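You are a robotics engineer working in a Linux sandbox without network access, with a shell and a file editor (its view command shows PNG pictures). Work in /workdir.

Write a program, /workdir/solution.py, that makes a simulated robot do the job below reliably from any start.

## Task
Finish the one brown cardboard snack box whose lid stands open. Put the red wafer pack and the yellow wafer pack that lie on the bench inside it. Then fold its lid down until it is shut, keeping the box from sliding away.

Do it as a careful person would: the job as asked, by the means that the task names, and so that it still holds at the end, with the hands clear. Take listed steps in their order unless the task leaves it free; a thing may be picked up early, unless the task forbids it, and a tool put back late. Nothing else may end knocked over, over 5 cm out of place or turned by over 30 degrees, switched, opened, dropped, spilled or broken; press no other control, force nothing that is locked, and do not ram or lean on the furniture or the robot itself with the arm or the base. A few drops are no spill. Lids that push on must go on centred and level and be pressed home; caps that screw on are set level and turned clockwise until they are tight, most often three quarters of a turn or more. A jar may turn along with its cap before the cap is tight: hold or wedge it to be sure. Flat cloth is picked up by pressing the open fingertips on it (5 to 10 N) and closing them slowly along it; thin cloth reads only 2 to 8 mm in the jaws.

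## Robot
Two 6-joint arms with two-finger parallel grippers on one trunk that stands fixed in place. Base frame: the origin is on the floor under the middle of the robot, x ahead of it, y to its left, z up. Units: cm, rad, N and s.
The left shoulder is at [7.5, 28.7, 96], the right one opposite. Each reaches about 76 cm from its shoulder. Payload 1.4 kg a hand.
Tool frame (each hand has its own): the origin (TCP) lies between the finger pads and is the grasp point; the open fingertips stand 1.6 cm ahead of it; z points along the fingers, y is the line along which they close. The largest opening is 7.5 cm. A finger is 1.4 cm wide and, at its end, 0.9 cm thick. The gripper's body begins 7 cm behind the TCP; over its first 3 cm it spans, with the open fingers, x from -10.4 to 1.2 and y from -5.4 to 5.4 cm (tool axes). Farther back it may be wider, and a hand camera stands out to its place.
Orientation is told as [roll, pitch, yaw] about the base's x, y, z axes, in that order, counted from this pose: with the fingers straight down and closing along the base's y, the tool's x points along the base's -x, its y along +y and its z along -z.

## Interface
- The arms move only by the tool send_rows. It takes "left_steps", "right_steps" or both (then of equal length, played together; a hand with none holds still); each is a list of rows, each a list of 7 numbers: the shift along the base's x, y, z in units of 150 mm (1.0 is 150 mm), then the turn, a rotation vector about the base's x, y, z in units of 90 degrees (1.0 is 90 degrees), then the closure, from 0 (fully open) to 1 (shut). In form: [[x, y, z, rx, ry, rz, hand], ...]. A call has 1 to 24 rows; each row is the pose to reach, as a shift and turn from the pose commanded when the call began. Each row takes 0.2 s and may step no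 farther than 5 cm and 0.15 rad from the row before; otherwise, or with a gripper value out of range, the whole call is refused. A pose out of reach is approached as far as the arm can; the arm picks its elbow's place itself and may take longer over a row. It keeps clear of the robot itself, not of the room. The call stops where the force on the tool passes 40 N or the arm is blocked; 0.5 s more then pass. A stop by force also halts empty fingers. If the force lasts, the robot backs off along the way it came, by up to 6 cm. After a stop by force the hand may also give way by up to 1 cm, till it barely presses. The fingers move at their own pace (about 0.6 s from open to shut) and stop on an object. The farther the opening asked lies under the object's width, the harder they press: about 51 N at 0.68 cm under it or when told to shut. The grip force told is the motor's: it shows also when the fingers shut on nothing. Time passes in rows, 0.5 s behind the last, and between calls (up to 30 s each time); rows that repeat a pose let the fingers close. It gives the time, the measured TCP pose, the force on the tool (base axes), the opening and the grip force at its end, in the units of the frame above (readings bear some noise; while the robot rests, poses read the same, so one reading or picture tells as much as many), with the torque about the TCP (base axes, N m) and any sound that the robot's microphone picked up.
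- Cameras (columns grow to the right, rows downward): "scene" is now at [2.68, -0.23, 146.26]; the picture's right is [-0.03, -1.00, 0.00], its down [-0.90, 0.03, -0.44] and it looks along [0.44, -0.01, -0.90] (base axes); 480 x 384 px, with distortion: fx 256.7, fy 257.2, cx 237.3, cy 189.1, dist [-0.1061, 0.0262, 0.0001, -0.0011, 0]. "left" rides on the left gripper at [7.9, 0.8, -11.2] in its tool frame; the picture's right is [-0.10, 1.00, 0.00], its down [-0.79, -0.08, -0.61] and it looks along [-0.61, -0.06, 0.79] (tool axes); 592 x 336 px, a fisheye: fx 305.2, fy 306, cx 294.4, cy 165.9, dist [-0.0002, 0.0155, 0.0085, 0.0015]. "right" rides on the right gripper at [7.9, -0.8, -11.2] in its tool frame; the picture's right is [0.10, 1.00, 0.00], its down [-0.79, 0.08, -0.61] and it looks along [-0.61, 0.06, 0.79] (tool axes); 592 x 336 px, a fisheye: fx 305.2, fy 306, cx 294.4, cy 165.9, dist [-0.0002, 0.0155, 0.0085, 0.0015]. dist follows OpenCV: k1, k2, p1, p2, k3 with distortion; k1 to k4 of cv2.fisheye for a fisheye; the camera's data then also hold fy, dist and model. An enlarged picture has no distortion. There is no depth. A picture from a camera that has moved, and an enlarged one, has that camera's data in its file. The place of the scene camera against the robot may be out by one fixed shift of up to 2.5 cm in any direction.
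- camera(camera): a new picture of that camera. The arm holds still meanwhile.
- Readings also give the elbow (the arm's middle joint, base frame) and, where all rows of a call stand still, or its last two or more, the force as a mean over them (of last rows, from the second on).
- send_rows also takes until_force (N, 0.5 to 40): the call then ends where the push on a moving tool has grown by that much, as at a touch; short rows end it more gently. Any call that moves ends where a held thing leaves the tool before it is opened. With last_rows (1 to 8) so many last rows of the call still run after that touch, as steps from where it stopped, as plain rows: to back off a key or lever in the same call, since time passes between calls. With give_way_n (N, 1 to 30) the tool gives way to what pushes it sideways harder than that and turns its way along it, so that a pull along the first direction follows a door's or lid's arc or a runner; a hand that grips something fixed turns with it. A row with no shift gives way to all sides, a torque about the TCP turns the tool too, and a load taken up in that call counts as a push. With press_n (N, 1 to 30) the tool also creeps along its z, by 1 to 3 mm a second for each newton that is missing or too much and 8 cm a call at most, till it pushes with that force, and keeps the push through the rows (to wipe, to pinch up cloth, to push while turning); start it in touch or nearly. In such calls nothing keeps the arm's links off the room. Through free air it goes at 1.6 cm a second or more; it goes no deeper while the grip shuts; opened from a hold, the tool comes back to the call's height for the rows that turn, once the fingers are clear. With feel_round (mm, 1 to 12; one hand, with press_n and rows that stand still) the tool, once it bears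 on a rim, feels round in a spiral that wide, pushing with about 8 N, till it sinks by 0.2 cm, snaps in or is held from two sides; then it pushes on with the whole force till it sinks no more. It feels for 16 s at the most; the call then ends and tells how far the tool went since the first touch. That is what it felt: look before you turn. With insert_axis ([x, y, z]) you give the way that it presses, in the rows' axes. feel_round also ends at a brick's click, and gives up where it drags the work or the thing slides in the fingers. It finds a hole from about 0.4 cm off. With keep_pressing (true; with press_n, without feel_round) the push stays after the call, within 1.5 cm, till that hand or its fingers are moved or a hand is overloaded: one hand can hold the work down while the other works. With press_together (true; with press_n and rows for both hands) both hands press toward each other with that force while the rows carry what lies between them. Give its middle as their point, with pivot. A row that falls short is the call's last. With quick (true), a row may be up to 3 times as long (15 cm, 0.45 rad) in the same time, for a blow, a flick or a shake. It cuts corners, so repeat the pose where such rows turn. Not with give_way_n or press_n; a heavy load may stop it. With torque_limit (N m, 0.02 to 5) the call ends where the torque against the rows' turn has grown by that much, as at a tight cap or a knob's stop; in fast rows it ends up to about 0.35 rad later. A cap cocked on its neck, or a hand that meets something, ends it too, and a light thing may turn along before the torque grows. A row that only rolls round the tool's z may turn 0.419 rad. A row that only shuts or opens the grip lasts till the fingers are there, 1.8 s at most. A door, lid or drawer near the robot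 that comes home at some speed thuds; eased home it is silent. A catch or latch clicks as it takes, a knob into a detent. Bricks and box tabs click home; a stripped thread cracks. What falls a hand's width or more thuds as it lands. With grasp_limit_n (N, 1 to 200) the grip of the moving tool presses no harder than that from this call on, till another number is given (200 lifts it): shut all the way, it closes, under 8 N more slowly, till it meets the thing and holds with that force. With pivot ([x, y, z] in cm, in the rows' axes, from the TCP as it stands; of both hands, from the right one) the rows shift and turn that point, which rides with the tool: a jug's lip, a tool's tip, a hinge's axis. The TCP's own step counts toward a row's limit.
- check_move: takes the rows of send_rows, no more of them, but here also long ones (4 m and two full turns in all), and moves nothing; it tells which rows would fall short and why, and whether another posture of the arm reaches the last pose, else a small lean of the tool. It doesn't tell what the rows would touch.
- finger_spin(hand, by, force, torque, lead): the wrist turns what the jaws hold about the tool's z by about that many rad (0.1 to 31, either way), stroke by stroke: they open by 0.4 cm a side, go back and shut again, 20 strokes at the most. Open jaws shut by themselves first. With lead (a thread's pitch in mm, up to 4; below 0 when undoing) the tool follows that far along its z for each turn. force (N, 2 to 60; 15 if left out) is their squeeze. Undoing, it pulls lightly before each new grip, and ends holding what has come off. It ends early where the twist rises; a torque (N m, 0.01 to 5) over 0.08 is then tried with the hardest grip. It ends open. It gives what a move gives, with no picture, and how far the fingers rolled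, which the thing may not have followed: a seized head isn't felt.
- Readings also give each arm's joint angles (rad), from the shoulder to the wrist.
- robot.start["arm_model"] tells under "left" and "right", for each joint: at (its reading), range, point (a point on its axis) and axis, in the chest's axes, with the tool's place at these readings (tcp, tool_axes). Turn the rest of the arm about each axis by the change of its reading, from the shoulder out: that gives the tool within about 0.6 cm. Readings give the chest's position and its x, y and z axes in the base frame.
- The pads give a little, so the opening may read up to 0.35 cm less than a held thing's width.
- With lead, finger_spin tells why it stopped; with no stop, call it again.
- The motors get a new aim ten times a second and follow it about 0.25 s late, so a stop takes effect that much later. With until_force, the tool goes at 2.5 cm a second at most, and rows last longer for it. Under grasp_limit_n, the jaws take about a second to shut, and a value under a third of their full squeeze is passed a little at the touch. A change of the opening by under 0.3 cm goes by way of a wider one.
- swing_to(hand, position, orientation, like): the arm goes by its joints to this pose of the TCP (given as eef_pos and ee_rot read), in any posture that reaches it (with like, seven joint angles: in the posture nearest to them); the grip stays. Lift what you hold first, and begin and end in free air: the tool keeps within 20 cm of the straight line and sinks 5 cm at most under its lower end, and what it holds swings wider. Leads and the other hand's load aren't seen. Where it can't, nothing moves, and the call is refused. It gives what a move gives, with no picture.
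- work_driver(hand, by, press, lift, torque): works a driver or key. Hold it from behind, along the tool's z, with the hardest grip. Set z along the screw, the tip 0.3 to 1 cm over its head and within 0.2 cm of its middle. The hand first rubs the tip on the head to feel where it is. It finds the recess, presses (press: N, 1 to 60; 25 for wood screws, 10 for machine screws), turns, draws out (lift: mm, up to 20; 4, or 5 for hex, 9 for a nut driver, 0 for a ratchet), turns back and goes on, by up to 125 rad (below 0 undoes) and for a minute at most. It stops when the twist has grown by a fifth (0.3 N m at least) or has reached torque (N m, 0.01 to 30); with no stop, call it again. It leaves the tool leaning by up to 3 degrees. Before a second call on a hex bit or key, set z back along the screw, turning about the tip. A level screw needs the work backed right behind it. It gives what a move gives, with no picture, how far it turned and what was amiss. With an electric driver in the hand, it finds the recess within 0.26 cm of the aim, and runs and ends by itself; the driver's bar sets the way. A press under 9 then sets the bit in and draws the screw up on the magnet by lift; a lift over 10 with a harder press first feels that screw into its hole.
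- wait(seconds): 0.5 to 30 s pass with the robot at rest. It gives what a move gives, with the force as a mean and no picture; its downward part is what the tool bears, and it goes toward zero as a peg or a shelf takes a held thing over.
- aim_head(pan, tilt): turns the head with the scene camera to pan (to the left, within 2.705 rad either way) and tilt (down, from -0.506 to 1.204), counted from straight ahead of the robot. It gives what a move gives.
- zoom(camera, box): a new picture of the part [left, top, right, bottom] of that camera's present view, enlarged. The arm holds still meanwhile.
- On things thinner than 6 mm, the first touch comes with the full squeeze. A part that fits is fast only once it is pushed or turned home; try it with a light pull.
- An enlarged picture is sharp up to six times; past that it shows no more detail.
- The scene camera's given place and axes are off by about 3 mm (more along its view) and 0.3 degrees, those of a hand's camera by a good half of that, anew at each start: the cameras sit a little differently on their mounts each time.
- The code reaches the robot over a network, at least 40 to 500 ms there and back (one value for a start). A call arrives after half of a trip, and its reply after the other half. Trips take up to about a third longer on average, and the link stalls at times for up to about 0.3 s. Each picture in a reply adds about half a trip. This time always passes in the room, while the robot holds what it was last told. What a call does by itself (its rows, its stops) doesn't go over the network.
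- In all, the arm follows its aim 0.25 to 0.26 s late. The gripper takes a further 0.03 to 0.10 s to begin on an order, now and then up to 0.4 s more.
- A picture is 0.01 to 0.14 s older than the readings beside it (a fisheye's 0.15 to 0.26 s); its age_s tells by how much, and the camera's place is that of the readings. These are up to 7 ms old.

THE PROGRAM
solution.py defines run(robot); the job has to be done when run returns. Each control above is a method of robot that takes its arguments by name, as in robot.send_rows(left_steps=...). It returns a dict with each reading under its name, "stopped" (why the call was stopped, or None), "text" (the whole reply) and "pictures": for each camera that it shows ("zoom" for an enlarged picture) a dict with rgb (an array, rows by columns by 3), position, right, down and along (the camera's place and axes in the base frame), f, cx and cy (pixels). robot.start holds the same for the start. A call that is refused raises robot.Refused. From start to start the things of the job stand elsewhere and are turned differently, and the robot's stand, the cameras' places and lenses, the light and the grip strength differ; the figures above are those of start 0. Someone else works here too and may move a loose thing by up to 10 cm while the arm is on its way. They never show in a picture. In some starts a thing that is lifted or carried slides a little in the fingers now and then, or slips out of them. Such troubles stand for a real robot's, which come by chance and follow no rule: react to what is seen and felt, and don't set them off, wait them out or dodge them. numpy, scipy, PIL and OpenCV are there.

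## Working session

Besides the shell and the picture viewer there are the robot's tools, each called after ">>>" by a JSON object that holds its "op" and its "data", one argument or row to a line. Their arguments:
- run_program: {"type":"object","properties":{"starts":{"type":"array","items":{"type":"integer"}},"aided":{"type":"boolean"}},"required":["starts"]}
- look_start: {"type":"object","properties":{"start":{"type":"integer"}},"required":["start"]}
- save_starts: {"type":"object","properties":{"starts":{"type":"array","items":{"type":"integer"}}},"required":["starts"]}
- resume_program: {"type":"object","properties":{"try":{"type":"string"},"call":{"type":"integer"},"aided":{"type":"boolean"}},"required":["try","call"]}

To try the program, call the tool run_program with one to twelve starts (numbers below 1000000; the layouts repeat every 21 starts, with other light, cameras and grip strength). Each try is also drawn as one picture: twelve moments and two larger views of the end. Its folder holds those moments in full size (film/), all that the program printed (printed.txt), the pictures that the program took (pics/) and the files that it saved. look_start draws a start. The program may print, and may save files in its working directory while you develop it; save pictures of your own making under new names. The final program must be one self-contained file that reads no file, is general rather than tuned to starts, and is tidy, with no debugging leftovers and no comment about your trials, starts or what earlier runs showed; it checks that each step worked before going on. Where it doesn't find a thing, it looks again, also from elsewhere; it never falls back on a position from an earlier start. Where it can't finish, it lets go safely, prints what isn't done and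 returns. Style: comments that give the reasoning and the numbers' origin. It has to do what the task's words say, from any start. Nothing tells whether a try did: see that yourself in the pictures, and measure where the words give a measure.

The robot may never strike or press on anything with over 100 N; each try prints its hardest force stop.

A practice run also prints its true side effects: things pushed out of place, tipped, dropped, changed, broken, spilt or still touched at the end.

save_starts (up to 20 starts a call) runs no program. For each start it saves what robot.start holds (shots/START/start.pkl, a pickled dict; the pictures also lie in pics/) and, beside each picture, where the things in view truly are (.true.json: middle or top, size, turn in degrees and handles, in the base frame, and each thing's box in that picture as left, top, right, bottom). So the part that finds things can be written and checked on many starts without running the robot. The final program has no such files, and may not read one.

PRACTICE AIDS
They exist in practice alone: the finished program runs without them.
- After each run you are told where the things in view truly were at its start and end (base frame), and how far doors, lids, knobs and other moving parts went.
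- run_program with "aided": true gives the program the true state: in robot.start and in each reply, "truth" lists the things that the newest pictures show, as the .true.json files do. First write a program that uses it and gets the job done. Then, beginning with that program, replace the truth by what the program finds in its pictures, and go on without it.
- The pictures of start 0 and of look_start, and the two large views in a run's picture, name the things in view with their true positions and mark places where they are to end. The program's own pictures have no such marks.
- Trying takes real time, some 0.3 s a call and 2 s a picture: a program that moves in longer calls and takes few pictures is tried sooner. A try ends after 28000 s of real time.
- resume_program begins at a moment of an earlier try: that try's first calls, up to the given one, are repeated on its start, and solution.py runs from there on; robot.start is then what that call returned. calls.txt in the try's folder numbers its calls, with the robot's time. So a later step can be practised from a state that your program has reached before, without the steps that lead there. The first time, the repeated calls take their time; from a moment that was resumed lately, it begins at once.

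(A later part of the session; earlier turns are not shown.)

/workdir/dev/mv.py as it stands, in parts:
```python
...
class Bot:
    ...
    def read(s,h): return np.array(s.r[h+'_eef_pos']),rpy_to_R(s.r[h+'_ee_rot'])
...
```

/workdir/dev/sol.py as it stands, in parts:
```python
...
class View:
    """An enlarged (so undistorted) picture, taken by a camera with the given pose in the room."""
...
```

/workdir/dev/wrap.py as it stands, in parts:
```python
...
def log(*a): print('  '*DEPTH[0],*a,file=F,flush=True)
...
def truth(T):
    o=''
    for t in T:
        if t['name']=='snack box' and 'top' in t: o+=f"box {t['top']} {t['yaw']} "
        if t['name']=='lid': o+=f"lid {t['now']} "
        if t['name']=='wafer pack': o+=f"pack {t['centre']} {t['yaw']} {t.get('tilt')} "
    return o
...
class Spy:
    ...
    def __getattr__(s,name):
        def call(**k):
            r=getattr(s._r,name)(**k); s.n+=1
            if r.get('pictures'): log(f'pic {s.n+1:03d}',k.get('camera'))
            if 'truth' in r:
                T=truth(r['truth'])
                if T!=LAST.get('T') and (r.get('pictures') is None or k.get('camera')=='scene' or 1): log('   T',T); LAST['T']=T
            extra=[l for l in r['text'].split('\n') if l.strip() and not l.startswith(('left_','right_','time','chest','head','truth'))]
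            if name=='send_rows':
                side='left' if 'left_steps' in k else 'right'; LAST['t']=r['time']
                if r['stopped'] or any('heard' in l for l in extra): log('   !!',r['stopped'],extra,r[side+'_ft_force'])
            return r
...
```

```bash
cd /workdir; grep -v '^ *pic\|watch_box' runs/011_start3/log.txt | cut -c1-210 | head -150
```

```text
 > survey 
      T pack [62.7, -29.8, 72.0] 32.0 0 box [58.1, -3.6, 71.1] -1.0 pack [49.5, 17.0, 72.0] -93.0 0 lid 117.4 
   > find_box 
     - search_box 2.05 72.00 -> Fit(0.80 n391 P([60.  -3.6 71.4] z[ 0. -0.  1.] y-2))  [0.8s]
     - fit_nearby P([60.  -3.6 71.4] z[ 0. -0.  1.] y-2) 2.00 -> Fit(0.78 n391 P([59.6 -3.6 71.9] z[ 0.   -0.01  1.  ] y-2))  [0.7s]
     - measure_box Box(P([60.  -3.6 71.4] z[ 0. -0.  1.] y-2) lid 117.4) -> Box(P([59.6 -3.6 71.9] z[0. 0. 1.] y-2) lid 117.5)  [1.6s]
   < find_box  -> True  [2.5s]
   > find_packs 
     - find_pack red Box(P([59.6 -3.6 71.9] z[0. 0. 1.] y-2) lid 117.5) -> Fit(1.01 n177 P([ 63.8 -30.   72.8] z[-0. -0.  1.] y31))  [0.5s]
     - find_pack yellow Box(P([59.6 -3.6 71.9] z[0. 0. 1.] y-2) lid 117.5) -> Fit(0.97 n177 P([51.2 17.2 72.8] z[ 0.   -0.01  1.  ] y-93))  [0.5s]
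 > stow red
   - costs_of_sides red -> [2.95 2.59 0.32 0.  ]  [3.7s]
   - direct_plan red [2.95 2.59 0.32 0.  ] -> Plan(1.7 right P([ 63.5 -30.2  73.8] z[ 0.4   0.24 -0.88] y-149) None)  [0.5s]
   - relay_plan red [2.95 2.59 0.32 0.  ] 1.66 -> None  [0.2s]
   > fetch right red P([ 63.5 -30.2  73.8] z[ 0.4   0.24 -0.88] y-149)
     > visit_box right
       - travel right P([55.  -6.7 89.5] z[ 0.36  0.18 -0.91] y125) -> None err [-0.35 -0.24  0.57] 0.0 lead [0. 0. 0.] w7.53 [0.0s]
       > sight_box right
         - fit_nearby P([59.6 -3.6 71.9] z[0. 0. 1.] y-2) 6.50 [54.56 -6.94 90.05] -> Fit(0.64 n389 P([56.7 -4.2 70.2] z[0.09 0.01 1.  ] y-3))  [1.1s]
         - align right P([56.7 -4.2 70.2] z[0.09 0.01 1.  ] y-3) P([59.6 -3.6 71.9] z[0. 0. 1.] y-2) -> None shift [1.24 0.31 1.34] twist [ 0.54 -5.02  0.89] [0.0s]
       < sight_box  -> True  [1.1s]
     < visit_box  -> True  [1.4s]
     - travel right P([ 60.7 -31.9  80. ] z[ 0.4   0.24 -0.88] y-149) -> None err [-0.12  0.17  0.51] 0.4 lead [0. 0. 0.] w6.19 [0.1s]
     > sight_pack right red
       - find_pack red Box(P([59.6 -3.6 71.9] z[0. 0. 1.] y-2) lid 117.5) 0.70 0.03 -> Fit(0.85 n141 P([ 64.4 -29.1  72.7] z[-0.04 -0.01  1.  ] y29))  [0.7s]
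       - align right P([ 64.4 -29.1  72.7] z[-0.04 -0.01  1.  ] y29) P([ 63.8 -30.   72.8] z[-0. -0.  1.] y31) -> None shift [ 1.09 -0.65  1.58] twist [ 0.17 -2.71  3.44] [0.0s]
     < sight_pack  -> P([ 0. -0.  0.] z[0. 0. 1.] y0)  [0.8s]
     - settle right P([ 62.3 -30.9  76.5] z[ 0.4   0.24 -0.88] y-149) -> None err [ 0.   -0.07  0.1 ] 0.2 lead [ 0.05  0.05 -0.43] w6.19 [0.0s]
     > sight_pack right red
       - find_pack red Box(P([59.6 -3.6 71.9] z[0. 0. 1.] y-2) lid 117.5) 0.70 0.03 -> Fit(1.05 n141 P([ 63.9 -30.2  72.9] z[ 0.03 -0.01  1.  ] y34))  [0.6s]
       - align right P([ 63.9 -30.2  72.9] z[ 0.03 -0.01  1.  ] y34) P([ 63.8 -30.   72.8] z[-0. -0.  1.] y31) -> None shift [ 0.81 -0.35  1.41] twist [-0.76 -4.2   0.79] [0.0s]
     < sight_pack  -> P([ 0. -0.  0.] z[0. 0. 1.] y0)  [0.7s]
     - settle right P([ 63.5 -30.2  73.8] z[ 0.4   0.24 -0.88] y-149) -> None err [-0.21  0.17 -0.17] 0.7 lead [-0.47  0.44 -0.53] w6.19 [0.0s]
     > sight_pack right red
       - find_pack red Box(P([59.6 -3.6 71.9] z[0. 0. 1.] y-2) lid 117.5) 0.70 0.03 -> Fit(1.02 n141 P([ 64.  -30.   72.9] z[ 0.   -0.01  1.  ] y31))  [0.6s]
       - align right P([ 64.  -30.   72.9] z[ 0.   -0.01  1.  ] y31) P([ 63.8 -30.   72.8] z[-0. -0.  1.] y31) -> None shift [ 0.65 -0.35  1.29] twist [-1.1  -4.31  0.79] [0.0s]
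     < sight_pack  -> P([ 0. -0.  0.] z[0. 0. 1.] y0)  [0.7s]
     - settle right P([ 63.5 -30.2  73.8] z[ 0.4   0.24 -0.88] y-149) -> None err [-0.04  0.12  0.06] 0.7 lead [-0.26  0.28 -0.41] w6.19 [0.0s]
        T pack [62.5, -29.6, 72.0] 32.0 0 box [58.1, -3.6, 71.1] -1.0 pack [49.5, 17.0, 72.0] -93.0 0 lid 117.4 
     - work_jaws right -> None 3.93 [0.0s]
        T pack [61.2, -29.7, 75.3] 32.0 1 box [58.1, -3.6, 71.1] -1.0 pack [49.5, 17.0, 72.0] -93.0 0 lid 117.4 
     - find_held red P([ 62.  -30.2  77.3] z[ 0.38  0.25 -0.89] y-149) P([ 62.4 -30.3  76.2] z[ 0.02 -0.    1.  ] y31) -> Fit(1.06 n102 P([ 62.2 -30.2  76.2] z[0.03 0.   1.  ] y31))  [0.2s]
     - sight_load right -> None P([ 0.4 -0.1  1. ] z[-0.47  0.   -0.88] y-180) w3.93 [0.2s]
   > put_in_box right [2.95 2.59 0.32 0.  ]
        T pack [60.4, -3.0, 81.9] 88.0 19 box [58.1, -3.6, 71.1] -1.0 pack [49.5, 17.0, 72.0] -93.0 0 lid 117.4 
     - travel right P([61.4 -4.  83.4] z[ 0.26  0.6  -0.76] y-82) -> None err [-0.41 -0.13  0.24] 0.8 lead [0. 0. 0.] w3.93 [0.2s]
     - find_held red P([61.  -4.  83.7] z[ 0.25  0.6  -0.76] y-83) P([61.4 -3.7 82.7] z[-0.27 -0.16  0.95] y88) -> Fit(0.88 n111 P([61.1 -3.7 82.5] z[-0.28 -0.13  0.95] y87))  [0.3s]
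     - sight_load right -> None P([0.4 0.2 1.1] z[-0.5   0.02 -0.87] y-180) w3.93 [0.3s]
     > sight_box right
       - fit_nearby P([59.6 -3.6 71.9] z[0. 0. 1.] y-2) 3.00 [60.99 -3.99 83.68] -> Fit(0.61 n187 P([58.9 -4.5 71.8] z[0.01 0.02 1.  ] y-2))  [0.6s]
       - align right P([58.9 -4.5 71.8] z[0.01 0.02 1.  ] y-2) P([59.6 -3.6 71.9] z[0. 0. 1.] y-2) -> None shift [1.17 0.29 1.41] twist [ 0.11 -4.86  0.35] [0.0s]
     < sight_box  -> True  [0.6s]
     release Rel(2.4 P([61.4 -4.  75.4] z[ 0.26  0.6  -0.76] y-82) [2.2 0.  1.6]) pack at P([61.5 -3.7 74.3] z[-0.29 -0.12  0.95] y88) bench 71.86
     > let_go right Rel(2.4 P([61.4 -4.  75.4] z[ 0.26  0.6  -0.76] y-82) [2.2 0.  1.6])
          T pack [59.9, -3.4, 81.1] 89.0 18 box [58.1, -3.6, 71.1] -1.0 pack [49.5, 17.0, 72.0] -93.0 0 lid 117.4 
          T pack [60.1, -3.4, 81.6] 89.0 18 box [58.1, -3.6, 71.1] -1.0 pack [49.5, 17.0, 72.0] -93.0 0 lid 117.4 
       - settle right P([61.4 -4.  83.4] z[ 0.26  0.6  -0.76] y-82) -> None err [-0.08  0.04  0.04] 0.4 lead [0.2  0.06 0.35] w3.93 [0.0s]
          T pack [60.5, -3.3, 74.9] 89.0 19 box [58.1, -3.6, 71.1] -1.0 pack [49.5, 17.0, 72.0] -93.0 0 lid 117.4 
          T pack [60.3, -3.3, 73.9] 89.0 19 box [58.1, -3.6, 71.1] -1.0 pack [49.5, 17.0, 72.0] -93.0 0 lid 117.4 
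          T pack [60.1, -3.4, 73.4] 89.0 19 box [58.1, -3.6, 71.1] -1.0 pack [49.5, 17.0, 72.0] -93.0 0 lid 117.4 
       - settle right P([61.4 -4.  75.4] z[ 0.26  0.6  -0.76] y-82) 1.00 -> None err [-0.08 -0.02 -0.26] 0.2 lead [ 0.   -0.15 -0.55] w3.93 [0.0s]
          T pack [60.3, -3.3, 72.1] 90.0 0 box [58.1, -3.6, 71.1] -1.0 pack [49.5, 17.0, 72.0] -93.0 0 lid 117.4 
       - work_jaws right 4.90 -> None 4.9 [0.0s]
     > visit_box right
       - travel right P([54.8 -5.5 89.7] z[ 0.36  0.18 -0.91] y-111) -> None err [-0.02 -0.29 -0.77] 0.9 lead [0. 0. 0.] w7.52 [0.1s]
       > sight_box right
         - fit_nearby P([59.6 -3.6 71.9] z[0. 0. 1.] y-2) 3.00 [54.81 -5.61 88.97] -> Fit(0.66 n303 P([59.7 -4.3 72.2] z[-0.01  0.02  1.  ] y-2))  [0.9s]
         - align right P([59.7 -4.3 72.2] z[-0.01  0.02  1.  ] y-2) P([59.6 -3.6 71.9] z[0. 0. 1.] y-2) -> None shift [1.19 0.59 1.04] twist [ 1.15 -4.42  0.65] [0.0s]
       < sight_box  -> True  [0.9s]
       - find_pack red Box(P([59.6 -3.6 71.9] z[0. 0. 1.] y-2) lid 117.5) 0.30 0.10 -> Fit(1.05 n141 P([61.9 -3.2 72.6] z[-0.05 -0.02  1.  ] y90))  [1.1s]
     < visit_box  -> True  [2.4s]
   < put_in_box  -> True  [3.8s]
 > survey 
   > find_box 
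     - fit_nearby P([59.6 -3.6 71.9] z[0. 0. 1.] y-2) 2.00 -> Fit(0.78 n208 P([59.6 -3.6 71.9] z[ 0.   -0.01  1.  ] y-2))  [0.3s]
     - measure_box Box(P([59.6 -3.6 71.9] z[0. 0. 1.] y-2) lid 117.5) -> Box(P([59.6 -3.6 71.9] z[0. 0. 1.] y-2) lid 117.5)  [1.2s]
   < find_box  -> True  [1.2s]
   - travel right P([ 24.2 -45.4 101. ] z[ 0.08  0.02 -1.  ] y-179) 4.00 -> None err [ 0.12 -0.1  -0.03] 0.3 lead [0. 0. 0.] w7.52 [0.1s]
   > find_box 
     - fit_nearby P([59.6 -3.6 71.9] z[0. 0. 1.] y-2) 2.00 -> Fit(0.78 n391 P([59.6 -3.6 71.9] z[ 0.   -0.01  1.  ] y-2))  [0.7s]
     - measure_box Box(P([59.6 -3.6 71.9] z[0. 0. 1.] y-2) lid 117.5) -> Box(P([59.6 -3.6 71.9] z[0. 0. 1.] y-2) lid 117.5)  [1.9s]
   < find_box  -> True  [1.9s]
   > find_packs 
     - find_pack yellow Box(P([59.6 -3.6 71.9] z[0. 0. 1.] y-2) lid 117.5) -> Fit(0.97 n177 P([51.2 17.2 72.8] z[ 0.   -0.01  1.  ] y-94))  [0.4s]
 > stow yellow
   - costs_of_sides yellow -> [0. 0. 0. 0.]  [0.0s]
   - direct_plan yellow [0. 0. 0. 0.] -> Plan(6.4 left P([51.1 16.1 73.8] z[-0.04 -0.58 -0.81] y87) None)  [2.6s]
   - relay_plan yellow [0. 0. 0. 0.] 6.36 -> None  [0.4s]
   > fetch left yellow P([51.1 16.1 73.8] z[-0.04 -0.58 -0.81] y87)
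     > visit_box left
       - travel left P([51.9 -3.3 93.8] z[ 0.4  -0.05 -0.91] y-106) -> None err [0.02 0.06 0.46] 0.8 lead [0. 0. 0.] w7.48 [0.1s]
       > sight_box left
         - fit_nearby P([59.6 -3.6 71.9] z[0. 0. 1.] y-2) 6.50 [51.86 -3.17 94.29] -> Fit(0.72 n393 P([59.1 -5.1 72.2] z[-0.05  0.04  1.  ] y-2))  [1.1s]
         - align left P([59.1 -5.1 72.2] z[-0.05  0.04  1.  ] y-2) P([59.6 -3.6 71.9] z[0. 0. 1.] y-2) -> None shift [1.51 0.52 0.  ] twist [ 2.57  2.6  -0.06] [0.0s]
       < sight_box  -> True  [1.1s]
     < visit_box  -> True  [1.4s]
     - travel left P([51.4 20.2 79.5] z[-0.04 -0.58 -0.81] y87) -> None err [ 0.2  -0.08  0.59] 0.7 lead [0. 0. 0.] w6.2 [0.2s]
     > sight_pack left yellow
       - find_pack yellow Box(P([59.6 -3.6 71.9] z[0. 0. 1.] y-2) lid 117.5) 0.70 0.03 -> Fit(1.01 n141 P([51.2 17.2 72.1] z[-0.01 -0.01  1.  ] y-93))  [0.6s]
       - align left P([51.2 17.2 72.1] z[-0.01 -0.01  1.  ] y-93) P([51.2 17.2 72.8] z[ 0.   -0.01  1.  ] y-94) -> None shift [1.61 0.45 0.73] twist [ 2.44  3.25 -0.26] [0.0s]
     < sight_pack  -> P([0. 0. 0.] z[-0.  0.  1.] y-0)  [0.7s]
     - settle left P([51.2 17.9 76.2] z[-0.04 -0.58 -0.81] y87) -> None err [-0.07 -0.04 -0.06] 0.1 lead [-0.25 -0.13 -0.49] w6.2 [0.0s]
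     > sight_pack left yellow
       - find_pack yellow Box(P([59.6 -3.6 71.9] z[0. 0. 1.] y-2) lid 117.5) 0.70 0.03 -> Fit(0.77 n141 P([51.3 16.2 72.6] z[-0.   -0.01  1.  ] y-94))  [0.4s]
       - align left P([51.3 16.2 72.6] z[-0.   -0.01  1.  ] y-94) P([51.2 17.2 72.8] z[ 0.   -0.01  1.  ] y-94) -> None shift [1.49 1.37 0.89] twist [ 2.42  3.52 -0.2 ] [0.0s]
     < sight_pack  -> P([0. 0. 0.] z[-0.  0.  1.] y-0)  [0.5s]
     - settle left P([51.1 16.1 73.8] z[-0.04 -0.58 -0.81] y87) -> None err [-0.06  0.03  0.1 ] 0.6 lead [-0.25 -0.13 -0.49] w6.19 [0.0s]
     > sight_pack left yellow
       - find_pack yellow Box(P([59.6 -3.6 71.9] z[0. 0. 1.] y-2) lid 117.5) 0.70 0.03 -> Fit(0.78 n141 P([51.1 16.8 72.8] z[-0. -0.  1.] y-93))  [0.5s]
       - align left P([51.1 16.8 72.8] z[-0. -0.  1.] y-93) P([51.2 17.2 72.8] z[ 0.   -0.01  1.  ] y-94) -> None shift [1.58 1.76 0.89] twist [ 2.57  3.61 -0.47] [0.0s]
     < sight_pack  -> P([0. 0. 0.] z[-0.  0.  1.] y-0)  [0.6s]
     - settle left P([51.1 16.1 73.8] z[-0.04 -0.58 -0.81] y87) -> None err [0.01 0.21 0.09] 0.7 lead [-0.3  -0.76 -0.76] w6.19 [0.0s]
        T pack [60.3, -3.3, 72.1] 90.0 0 box [58.1, -3.6, 71.1] -1.0 pack [49.5, 17.0, 72.0] -94.0 0 lid 117.4 
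     - work_jaws left -> None 3.96 [0.0s]
        T pack [60.3, -3.3, 72.1] 90.0 0 box [58.1, -3.6, 71.1] -1.0 pack [48.9, 17.9, 74.9] -95.0 1 lid 117.4 
     - find_held yellow P([50.4 16.8 77. ] z[-0.06 -0.57 -0.82] y86) P([50.6 18.3 75.9] z[ 0.02 -0.01  1.  ] y-94) -> Fit(0.73 n141 P([50.8 19.2 74.8] z[-0.02 -0.37  0.93] y-93))  [0.4s]
     - sight_load left -> None P([3.3 0.3 0.4] z[-0.84 -0.   -0.55] y177) w3.96 [0.4s]
   > put_in_box left [0. 0. 0. 0.]
        T pack [60.3, -3.3, 72.1] 90.0 0 box [58.1, -3.6, 71.1] -1.0 pack [52.0, 4.9, 97.6] -42.0 15 lid 117.4 
        T pack [60.3, -3.3, 72.1] 90.0 0 box [58.1, -3.6, 71.1] -1.0 pack [57.6, -5.1, 80.4] -23.0 27 lid 117.4 
     - travel left P([60.8 -4.4 84. ] z[ 0.77 -0.34 -0.55] y157) -> None err [-0.2  -0.23  0.77] 0.4 lead [0. 0. 0.] w3.89 [2.9s]
     - find_held yellow P([60.6 -4.7 84.9] z[ 0.77 -0.34 -0.54] y157) P([59.4 -3.9 81.9] z[-0.  0.  1.] y-22) -> Fit(0.83 n141 P([59.6 -4.  81.6] z[-0.08  0.01  1.  ] y-20))  [0.3s]
     - sight_load left -> None P([3.4 0.3 0.8] z[-0.79 -0.03 -0.61] y174) w3.89 [0.3s]
     > sight_box left
       - fit_nearby P([59.6 -3.6 71.9] z[0. 0. 1.] y-2) 3.00 [60.64 -4.74 84.92] -> Fit(0.54 n111 P([60.8 -2.7 72.6] z[-0.01 -0.01  1.  ] y-2))  [0.6s]
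       - align left P([60.8 -2.7 72.6] z[-0.01 -0.01  1.  ] y-2) P([59.6 -3.6 71.9] z[0. 0. 1.] y-2) -> None shift [0.43 0.96 0.12] twist [ 2.07  4.17 -0.69] [0.0s]
     < sight_box  -> True  [0.7s]
        T pack [60.3, -3.3, 72.1] 90.0 0 box [58.1, -3.6, 71.1] -1.0 pack [59.0, -3.8, 81.3] -5.0 23 lid 117.4 
     - travel left P([61.  -4.  84.2] z[ 0.79 -0.1  -0.61] y177) -> None err [-0.01  0.11  0.42] 0.5 lead [0. 0. 0.] w3.89 [0.2s]
     - find_held yellow P([61.1 -3.9 84.8] z[ 0.79 -0.1  -0.61] y176) P([59.6 -3.5 81.6] z[-0.  0.  1.] y-2) -> Fit(0.81 n141 P([59.5 -3.5 81.4] z[ 0.06 -0.03  1.  ] y-1))  [0.3s]
     - sight_load left -> None P([3.6 0.4 0.8] z[-0.83 -0.06 -0.56] y172) w3.89 [0.3s]
     > sight_box left
       - fit_nearby P([59.6 -3.6 71.9] z[0. 0. 1.] y-2) 3.00 [61.08 -3.91 84.77] -> Fit(0.67 n186 P([58.5 -3.6 72.6] z[0.02 0.01 1.  ] y-1))  [0.7s]
       - align left P([58.5 -3.6 72.6] z[0.02 0.01 1.  ] y-1) P([59.6 -3.6 71.9] z[0. 0. 1.] y-2) -> None shift [ 1.25  0.85 -0.61] twist [ 2.47  2.92 -1.22] [0.0s]
     < sight_box  -> True  [0.8s]
        T pack [60.3, -3.3, 72.1] 90.0 0 box [58.1, -3.6, 71.1] -1.0 pack [58.4, -3.9, 82.1] 16.0 28 lid 117.4 
     - travel left P([61.  -3.5 84.5] z[ 0.81  0.16 -0.56] y-162) -> None err [0.01 0.09 0.31] 0.6 lead [0. 0. 0.] w3.89 [0.2s]
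     - find_held yellow P([61.  -3.4 84.9] z[ 0.82  0.15 -0.56] y-162) P([59.6 -3.5 81.5] z[-0.    0.01  1.  ] y18) -> Fit(0.81 n136 P([59.9 -3.5 81.6] z[-0.16 -0.02  0.99] y18))  [0.4s]
     - sight_load left -> None P([3.4 0.3 1. ] z[-0.73 -0.05 -0.68] y174) w3.89 [0.4s]
     > sight_box left
       - fit_nearby P([59.6 -3.6 71.9] z[0. 0. 1.] y-2) 3.00 [60.99 -3.4  84.95] -> Fit(0.58 n181 P([59.2 -3.6 71.8] z[-0.01  0.    1.  ] y-2))  [0.8s]
       - align left P([59.2 -3.6 71.8] z[-0.01  0.    1.  ] y-2) P([59.6 -3.6 71.9] z[0. 0. 1.] y-2) -> None shift [ 1.75  0.78 -0.53] twist [ 2.61  3.49 -0.94] [0.0s]
     < sight_box  -> True  [0.8s]
   ! put_in_box the yellow pack does not keep still in the jaws
 ! stow the yellow pack does not keep still in the jaws
 > survey 
   > find_box 
     - fit_nearby P([59.6 -3.6 71.9] z[0. 0. 1.] y-2) 2.00 -> Fit(0.80 n45 P([59.6 -3.7 71.9] z[ 0. -0.  1.] y-2))  [0.3s]
     - measure_box Box(P([59.6 -3.6 71.9] z[0. 0. 1.] y-2) lid 117.5) -> None  [0.4s]
     - search_box 2.05 71.86 -> None  [0.0s]
```

View /workdir/runs/011_start3/film.png

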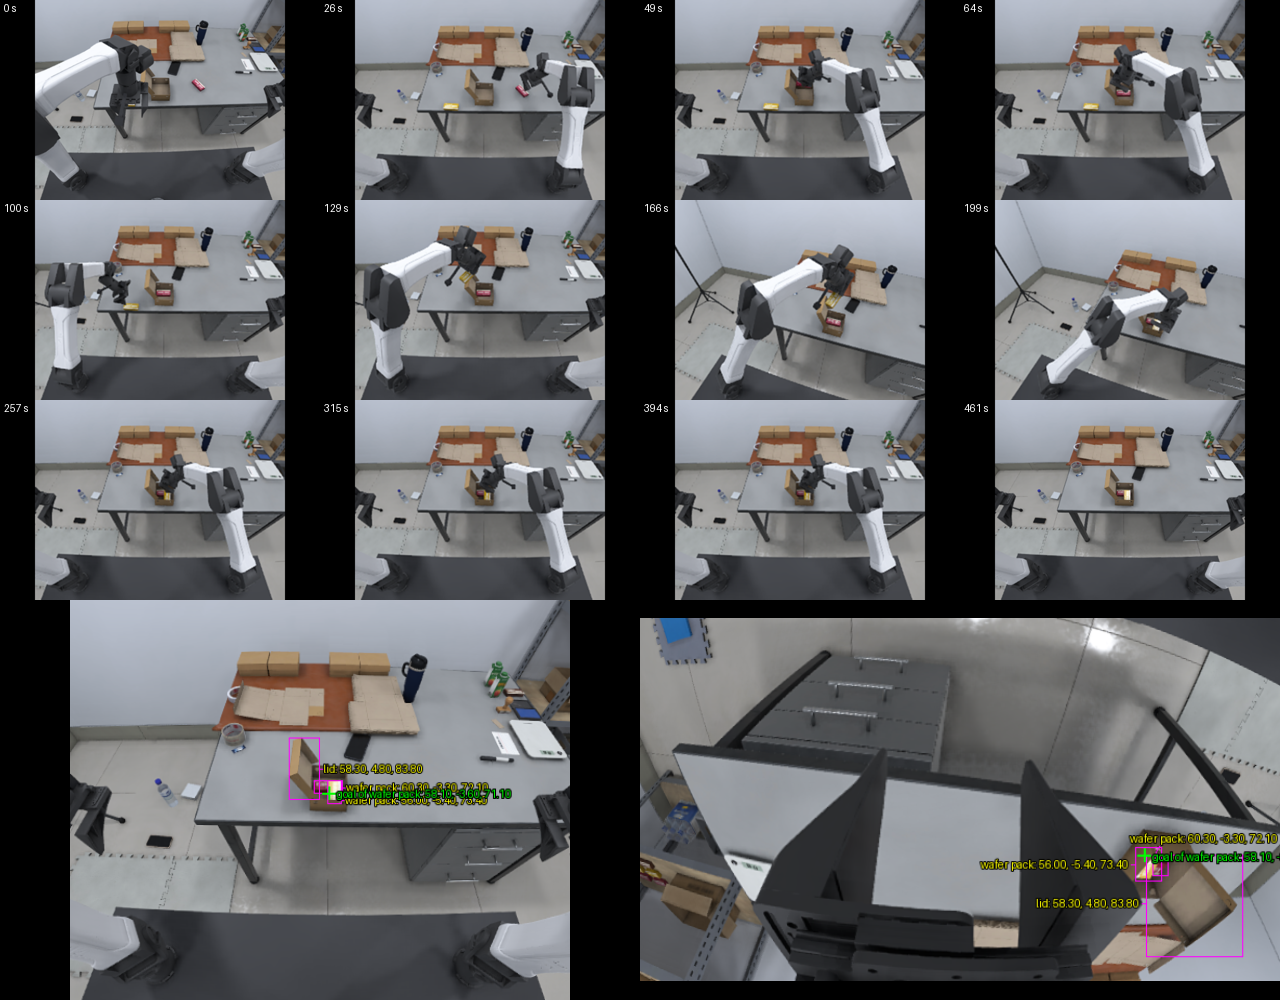

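```bash
cd /workdir/dev; cat >> wrap.py <<'E'
# --- record vision calls
REC=[]
_vi=View.__init__
def _init(s,picture,camera): _vi(s,picture,camera); s.number=LAST.get('pic'); s.picture={k:v for k,v in picture.items() if k!='rgb'}
View.__init__=_init
def record(name):
    f=getattr(sol,name)
    def g(view,*a,**k):
        r=f(view,*a,**k)
        REC.append((name,view.number,view.picture,view.camera,np.packbits(view.free),a,r,LAST.get('truth')))
        with open('rec.pkl','ab') as o: pickle.dump(REC[-1],o)
        return r
    setattr(sol,name,g)
for n in ('fit_nearby','find_pack','find_held','measure_lid'): record(n)
E
python3 - <<'E'
s=open('wrap.py').read()
s=s.replace("if r.get('pictures'): log(f'pic {s.n+1:03d}',k.get('camera'))","if r.get('pictures'): LAST['pic']=s.n+1; log(f'pic {s.n+1:03d}',k.get('camera'))")
s=s.replace("T=truth(r['truth'])\n","T=truth(r['truth']); LAST['truth']=[t for t in r['truth'] if t['name'] in('wafer pack','lid','snack box')]\n")
s=s.replace("if T!=LAST.get('T') and (r.get('pictures') is None or k.get('camera')=='scene' or 1):","if T!=LAST.get('T') and (name!='send_rows' or r['stopped'] or 'grasp_limit_n' in k):")
open('wrap.py','w').write(s)
E
grep -n 'pic \|find_pack yellow\|find_held yellow' ../runs/011_start3/log.txt | grep -B1 'find_' | cut -c1-60 | head -40; ls ../runs/011_start3/pics | head -50 | tr '\n' ' '
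```

```text
15:     pic 009 scene
16:     - find_pack yellow Box(P([59.6 -3.6 71.9] z[0. 0. 1.
--
108:     pic 047 scene
109:     - find_pack yellow Box(P([59.6 -3.6 71.9] z[0. 0. 1
--
129:       pic 055 left
130:       - find_pack yellow Box(P([59.6 -3.6 71.9] z[0. 0.
135:       pic 058 left
136:       - find_pack yellow Box(P([59.6 -3.6 71.9] z[0. 0.
141:       pic 060 left
142:       - find_pack yellow Box(P([59.6 -3.6 71.9] z[0. 0.
149:     pic 067 left
150:     - find_held yellow P([50.4 16.8 77. ] z[-0.06 -0.57
156:     pic 070 left
157:     - find_held yellow P([60.6 -4.7 84.9] z[ 0.77 -0.34
--
167:     pic 073 left
168:     - find_held yellow P([61.1 -3.9 84.8] z[ 0.79 -0.1 
--
178:     pic 076 left
179:     - find_held yellow P([61.  -3.4 84.9] z[ 0.82  0.15
--
225:     pic 090 left
226:     - find_held yellow P([60.6 -4.4 84.9] z[ 0.64 -0.35
--
237:     pic 093 left
238:     - find_held yellow P([61.  -3.6 85. ] z[ 0.68 -0.11
--
248:     pic 096 left
249:     - find_held yellow P([60.3 -4.2 83.6] z[ 0.62 -0.36
--
275:         pic 109 scene
281:       - find_pack yellow Box(P([59.3 -3.5 71.9] z[0. 0.
000_left.json 000_left.png 000_right.json 000_right.png 000_scene.json 000_scene.png 003_scene.json 003_scene.png 004_zoom.json 004_zoom.png 005_zoom.json 005_zoom.png 006_zoom.json 006_zoom.png 007_zoom.json 007_zoom.png 008_zoom.json 008_zoom.png 011_zoom.json 011_zoom.png 012_zoom.json 012_zoom.png 015_zoom.json 015_zoom.png 016_zoom.json 016_zoom.png 019_zoom.json 019_zoom.png 025_zoom.json 025_zoom.png 032_zoom.json 032_zoom.png 034_zoom.json 034_zoom.png 035_zoom.json 035_zoom.png 049_zoom.json 049_zoom.png 050_zoom.json 050_zoom.png 051_zoom.json 051_zoom.png 054_zoom.json 054_zoom.png 055_zoom.json 055_zoom.png 056_zoom.json 056_zoom.png 060_zoom.json 060_zoom.png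 
```

```bash
cd /workdir; ls; ls dev runs; wc -l src/*.py; cat src/a_geometry.py
```

```text
dev
pics
runs
shots
solution.py
src
start0
tab.py
dev:
__pycache__
build.sh
err.pkl
kin.py
mv.py
sol.py
t1.py
t2.py
t3.py
tl.py
tp.py
tv.py
tv2.py
tv3.py
tv4.py
viewhand.py
vis.py
wrap.py

runs:
002_start1
004_start0
005_start0
006_start0
007_start1
007_start12
007_start14
007_start16
007_start17
007_start18
007_start19
007_start2
007_start3
007_start5
007_start6
007_start9
008_start7
009_start3
010_start3
011_start3
  223 src/a_geometry.py
  399 src/b_vision.py
  488 src/c_planning.py
  549 src/d_job.py
 1659 total
"""Put the red and the yellow wafer pack into the open snack box and fold its lid shut.

The head camera finds the things on the bench.  Its place is uncertain by 2.5 cm and the hands
lie some degrees off their readings, so each hand measures a thing again with its own camera
just before it works on it.  Both fit the edges of a model of the box or pack to the picture.
The bench lies near the end of the arms' reach, so hand poses are searched for, with a model of
the arm and the hand, rather than fixed.  Units: cm, rad, N.
"""
import copy
import functools
import itertools
from collections import namedtuple

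import cv2
import numpy as np
from scipy.spatial.transform import Rotation

# ------------------------------------------------------------------------------- geometry

X, Y, Z = np.eye(3)
DOWN = np.diag([-1.0, 1.0, -1.0])        # the tool's axes at roll = pitch = yaw = 0
SIDE = {"left": 1.0, "right": -1.0}
OTHER = {"left": "right", "right": "left"}
rad = np.radians

# A place and the matrix whose columns are the axes there; both may be stacks of many.
Pose = namedtuple("Pose", "p R")


def unit(v):
    return v / np.linalg.norm(v, axis=-1, keepdims=True)


def rot(vector):
    return Rotation.from_rotvec(vector).as_matrix()


def turn(axis, angles):
    """Turns about a unit axis by an array of angles, by Rodrigues' formula."""
    cross, angles = np.cross(np.eye(3), axis), np.asarray(angles)[..., None, None]
    return np.eye(3) + np.sin(angles) * cross + (1 - np.cos(angles)) * (cross @ cross)


def rotvec(R):
    return Rotation.from_matrix(R).as_rotvec()


def apply(R, v):
    return (R @ np.asarray(v, float)[..., None])[..., 0]


def compose(a, b):
    """The pose b, which is told in the frame a, in the frame that a is told in."""
    return Pose(a.p + apply(a.R, b.p), a.R @ b.R)


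def invert(a):
    back = np.swapaxes(a.R, -1, -2)
    return Pose(-apply(back, a.p), back)


def shifted(pose, by):
    return Pose(pose.p + by, pose.R)


def take(poses, index):
    return Pose(poses.p[index], poses.R[index])


def stack(poses):
    return Pose(np.array([a.p for a in poses]), np.array([a.R for a in poses]))


def to_world(pose, points):
    """Points (n, 3) of a frame in the world; of a stack of N frames, (N, n, 3)."""
    return points @ np.swapaxes(pose.R, -1, -2) + pose.p[..., None, :]


def to_local(pose, points):
    return (points - pose.p) @ pose.R


def yaw_of(R):
    return np.arctan2(R[1, 0], R[0, 0])


def grid(*values):
    """All combinations of the values, as one flat array for each."""
    return [a.ravel() for a in np.meshgrid(*values, indexing="ij")]


# ------------------------------------------------------------------------------ the things

# The box's frame: origin under the middle of its floor, x along the hinge, y toward the hinge.
# Its measures come from fitting this model to enlarged pictures of it.
BOX_X, BOX_Y, BOX_H = 6.87, 5.8, 6.42    # half length, half width and height, outside
ROOM_X, ROOM_Y = 6.45, 5.5               # half length and half width, inside
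FLOOR = 0.1                              # thickness of the card
HINGE = np.array([0.0, 5.87, 6.59])
LID_X, LID_LENGTH, FLAP = 7.02, 11.72, 2.97
LID_OPEN = rad(117.4)                    # where the open lid rests by its own weight
PACK = np.array([4.6, 2.0, 1.0])         # half sizes of a wafer pack
STRIPE = -1.1                            # where its label turns white, across its width

Box = namedtuple("Box", "pose lid")
Block = namedtuple("Block", "pose half")


def lid_frame(angle):
    """In the box's frame: x along the hinge, -y toward the lid's free edge, z out of its top."""
    return Pose(HINGE, turn(X, -angle))


def corners(half):
    return np.array(list(itertools.product((-1, 1), repeat=3))) * half


def lying(pack):
    """A pack as a block with its x along the pack's length and its z most nearly upward."""
    up = 1 + np.abs(pack.R[2, 1:]).argmax()
    x, z = pack.R[:, 0], pack.R[:, up] * np.sign(pack.R[2, up])
    return Block(Pose(pack.p, np.column_stack([x, np.cross(z, x), z])), PACK[[0, 3 - up, up]])


def outside(*excess):
    """Signed distance to a block from how far a point exceeds its half size along each axis."""
    return (np.sqrt(sum(np.maximum(e, 0) ** 2 for e in excess))
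            + np.minimum(np.maximum.reduce(excess), 0))


def block_distance(block, points):
    return outside(*np.moveaxis(np.abs(to_local(block.pose, points)) - block.half, -1, 0))


def wall_distance(box, points):
    x, y, z = np.moveaxis(np.abs(to_local(box.pose, points)), -1, 0)
    ring = np.maximum(outside(x - BOX_X, y - BOX_Y), np.minimum(ROOM_X - x, ROOM_Y - y))
    return outside(ring, z - BOX_H)


def lid_distance(box, points):
    x, y, z = np.moveaxis(to_local(compose(box.pose, lid_frame(box.lid)), points), -1, 0)
    solid = outside(np.abs(x) - LID_X, np.abs(y + LID_LENGTH / 2) - LID_LENGTH / 2,
                    np.abs(z + FLAP / 2) - FLAP / 2)
    hollow = np.minimum.reduce([LID_X - np.abs(x), y + LID_LENGTH, -z]) - 2 * FLOOR
    return np.maximum(solid, hollow)


# ------------------------------------------------------------------------------- the robot

# Link lengths and joint ranges, from robot.start["arm_model"] (both arms are built alike).
BASE = np.array([6.0, 30.0, 96.0])       # on the left arm's first axis, at shoulder height
SHOULDER, UPPER_ARM, FOREARM = 2.0, 26.4, np.array([24.5, 6.0])
WRIST_LINK = 7.4
WRIST = np.array([-4.4, 0.0, -16.63])    # where the last two axes meet, in the tool's frame
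LOWEST = np.array([-2.583, -1.536, 0.035, -1.536, 0.035, -2.059])
HIGHEST = np.array([3.019, 2.059, 3.054, 1.536, 3.107, 2.059])
FULL_OPENING = 7.5
TIP = np.array([0.0, 0.0, 1.6])
CAMERA = np.array([7.9, 0.0, -11.2])     # near enough for aiming it; pictures tell their own pose

# A finger is a triangular wedge.  Rows, measured in side views of the hand: z, least x, greatest
# x, thickness.
FINGER = np.array([[-6.8, -9.6, 0.7, 2.3], [-5.9, -9.6, 0.7, 2.3], [-4.6, -7.8, 0.7, 2.3],
                   [-3.4, -5.8, 0.7, 1.9], [-1.75, -3.7, 0.7, 1.35], [0.2, -1.9, 0.65, 0.85],
                   [1.6, -0.5, 0.6, 0.5]])
# Balls (x, y, z, radius) that cover the rest of the hand, from the same views.
PALM = np.array(
    [(x, y, -7.8, 1.3) for x in np.linspace(-8.8, -0.3, 6) for y in np.linspace(-3.6, 3.6, 5)]
    + [(-4.4, 0, -11, 3.3), (-4.4, 0, -14, 3.3), (-8.3, 0, -10, 1.8)]      # motor
    + [(x, 0, -12.7, 1.0) for x in np.arange(0.5, 7, 1.2)]                 # camera's stalk
    + [(8.5, 0, -12, 2.2)])                                                # camera


def finger_points(width, step=0.8):
    """Points about a step apart on the outer faces and along the edges of both fingers."""
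    points = []
    for z in np.arange(FINGER[-1, 0], FINGER[0, 0], -step):
        low, high, thick = (np.interp(z, FINGER[:, 0], FINGER[:, k]) for k in (1, 2, 3))
        points += [(x, width / 2 + thick, z) for x in np.linspace(low, high, 2 + int((high - low) / step))]
        points += [(x, width / 2 + t, z) for x in (low, high) for t in np.arange(0, thick - step / 4, step)]
    points = np.array(points)
    return np.concatenate([points, points * [1, -1, 1]])


def joints_for(side, pose):
    """Joint angles for tool poses (elbow up), and the cm that the arm could stretch farther."""
    wrist = pose.p + apply(pose.R, WRIST) - BASE * [1, SIDE[side], 1]
    heading = np.arctan2(wrist[..., 1], wrist[..., 0])
    R = turn(Z, -heading) @ pose.R                     # the arm now lies in the x-z plane
    pitch = np.arctan2(-R[..., 0, 2], -R[..., 2, 2])
    lean = np.arcsin(np.clip(R[..., 1, 2], -1, 1))
    rest = turn(X, -lean) @ turn(Y, -pitch) @ R @ DOWN
    roll = np.arctan2(rest[..., 1, 0], rest[..., 0, 0])
    out = np.hypot(wrist[..., 0], wrist[..., 1]) - SHOULDER + WRIST_LINK * np.sin(pitch)
    up = wrist[..., 2] + WRIST_LINK * np.cos(pitch)
    span, fore = np.hypot(out, up), np.hypot(*FOREARM)
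    bend = np.arccos(np.clip((span**2 - UPPER_ARM**2 - fore**2) / (2 * UPPER_ARM * fore), -1, 1))
    shoulder = np.arctan2(out, up) - np.arctan2(fore * np.sin(bend), UPPER_ARM + fore * np.cos(bend))
    elbow = bend + np.arctan2(FOREARM[1], FOREARM[0])
    s = SIDE[side]
    q = np.stack([-s * heading, shoulder, elbow, pitch - shoulder - elbow + np.pi,
                  np.pi / 2 + s * lean, s * roll], -1)
    return q, UPPER_ARM + fore - span


def arm_at(side, q):
    """For joint angles: the tool's pose, and balls (centres, radii) that cover the arm."""
    s = SIDE[side]
    q = np.moveaxis(q, -1, 0)
    R = turn(Z, -s * q[0])
    shoulder = BASE * [1, s, 1] + apply(R, SHOULDER * X)
    R = R @ turn(Y, q[1])
    elbow = shoulder + apply(R, UPPER_ARM * Z)
    R = R @ turn(Y, q[2] - np.pi / 2)
    knuckle = elbow + apply(R, [FOREARM[0], 0, FOREARM[1]])
    R = R @ turn(Y, q[3] - np.pi / 2)
    wrist, outward = knuckle - apply(R, WRIST_LINK * Z), R[..., 0]
    R = R @ turn(X, s * (q[4] - np.pi / 2)) @ turn(Z, s * q[5]) @ DOWN
    # The wrist's second motor, 3.8 cm in radius, stands 9.7 cm out along its axis.
    balls = [wrist, wrist + 5 * outward, wrist + 7.5 * outward, (wrist + knuckle) / 2 + 2 * outward]
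    balls += [knuckle + t * (elbow - knuckle) for t in np.linspace(0, 1, 6)]
    return Pose(wrist - apply(R, WRIST), R), np.stack(balls, -2), np.full(len(balls), 4.3)
```

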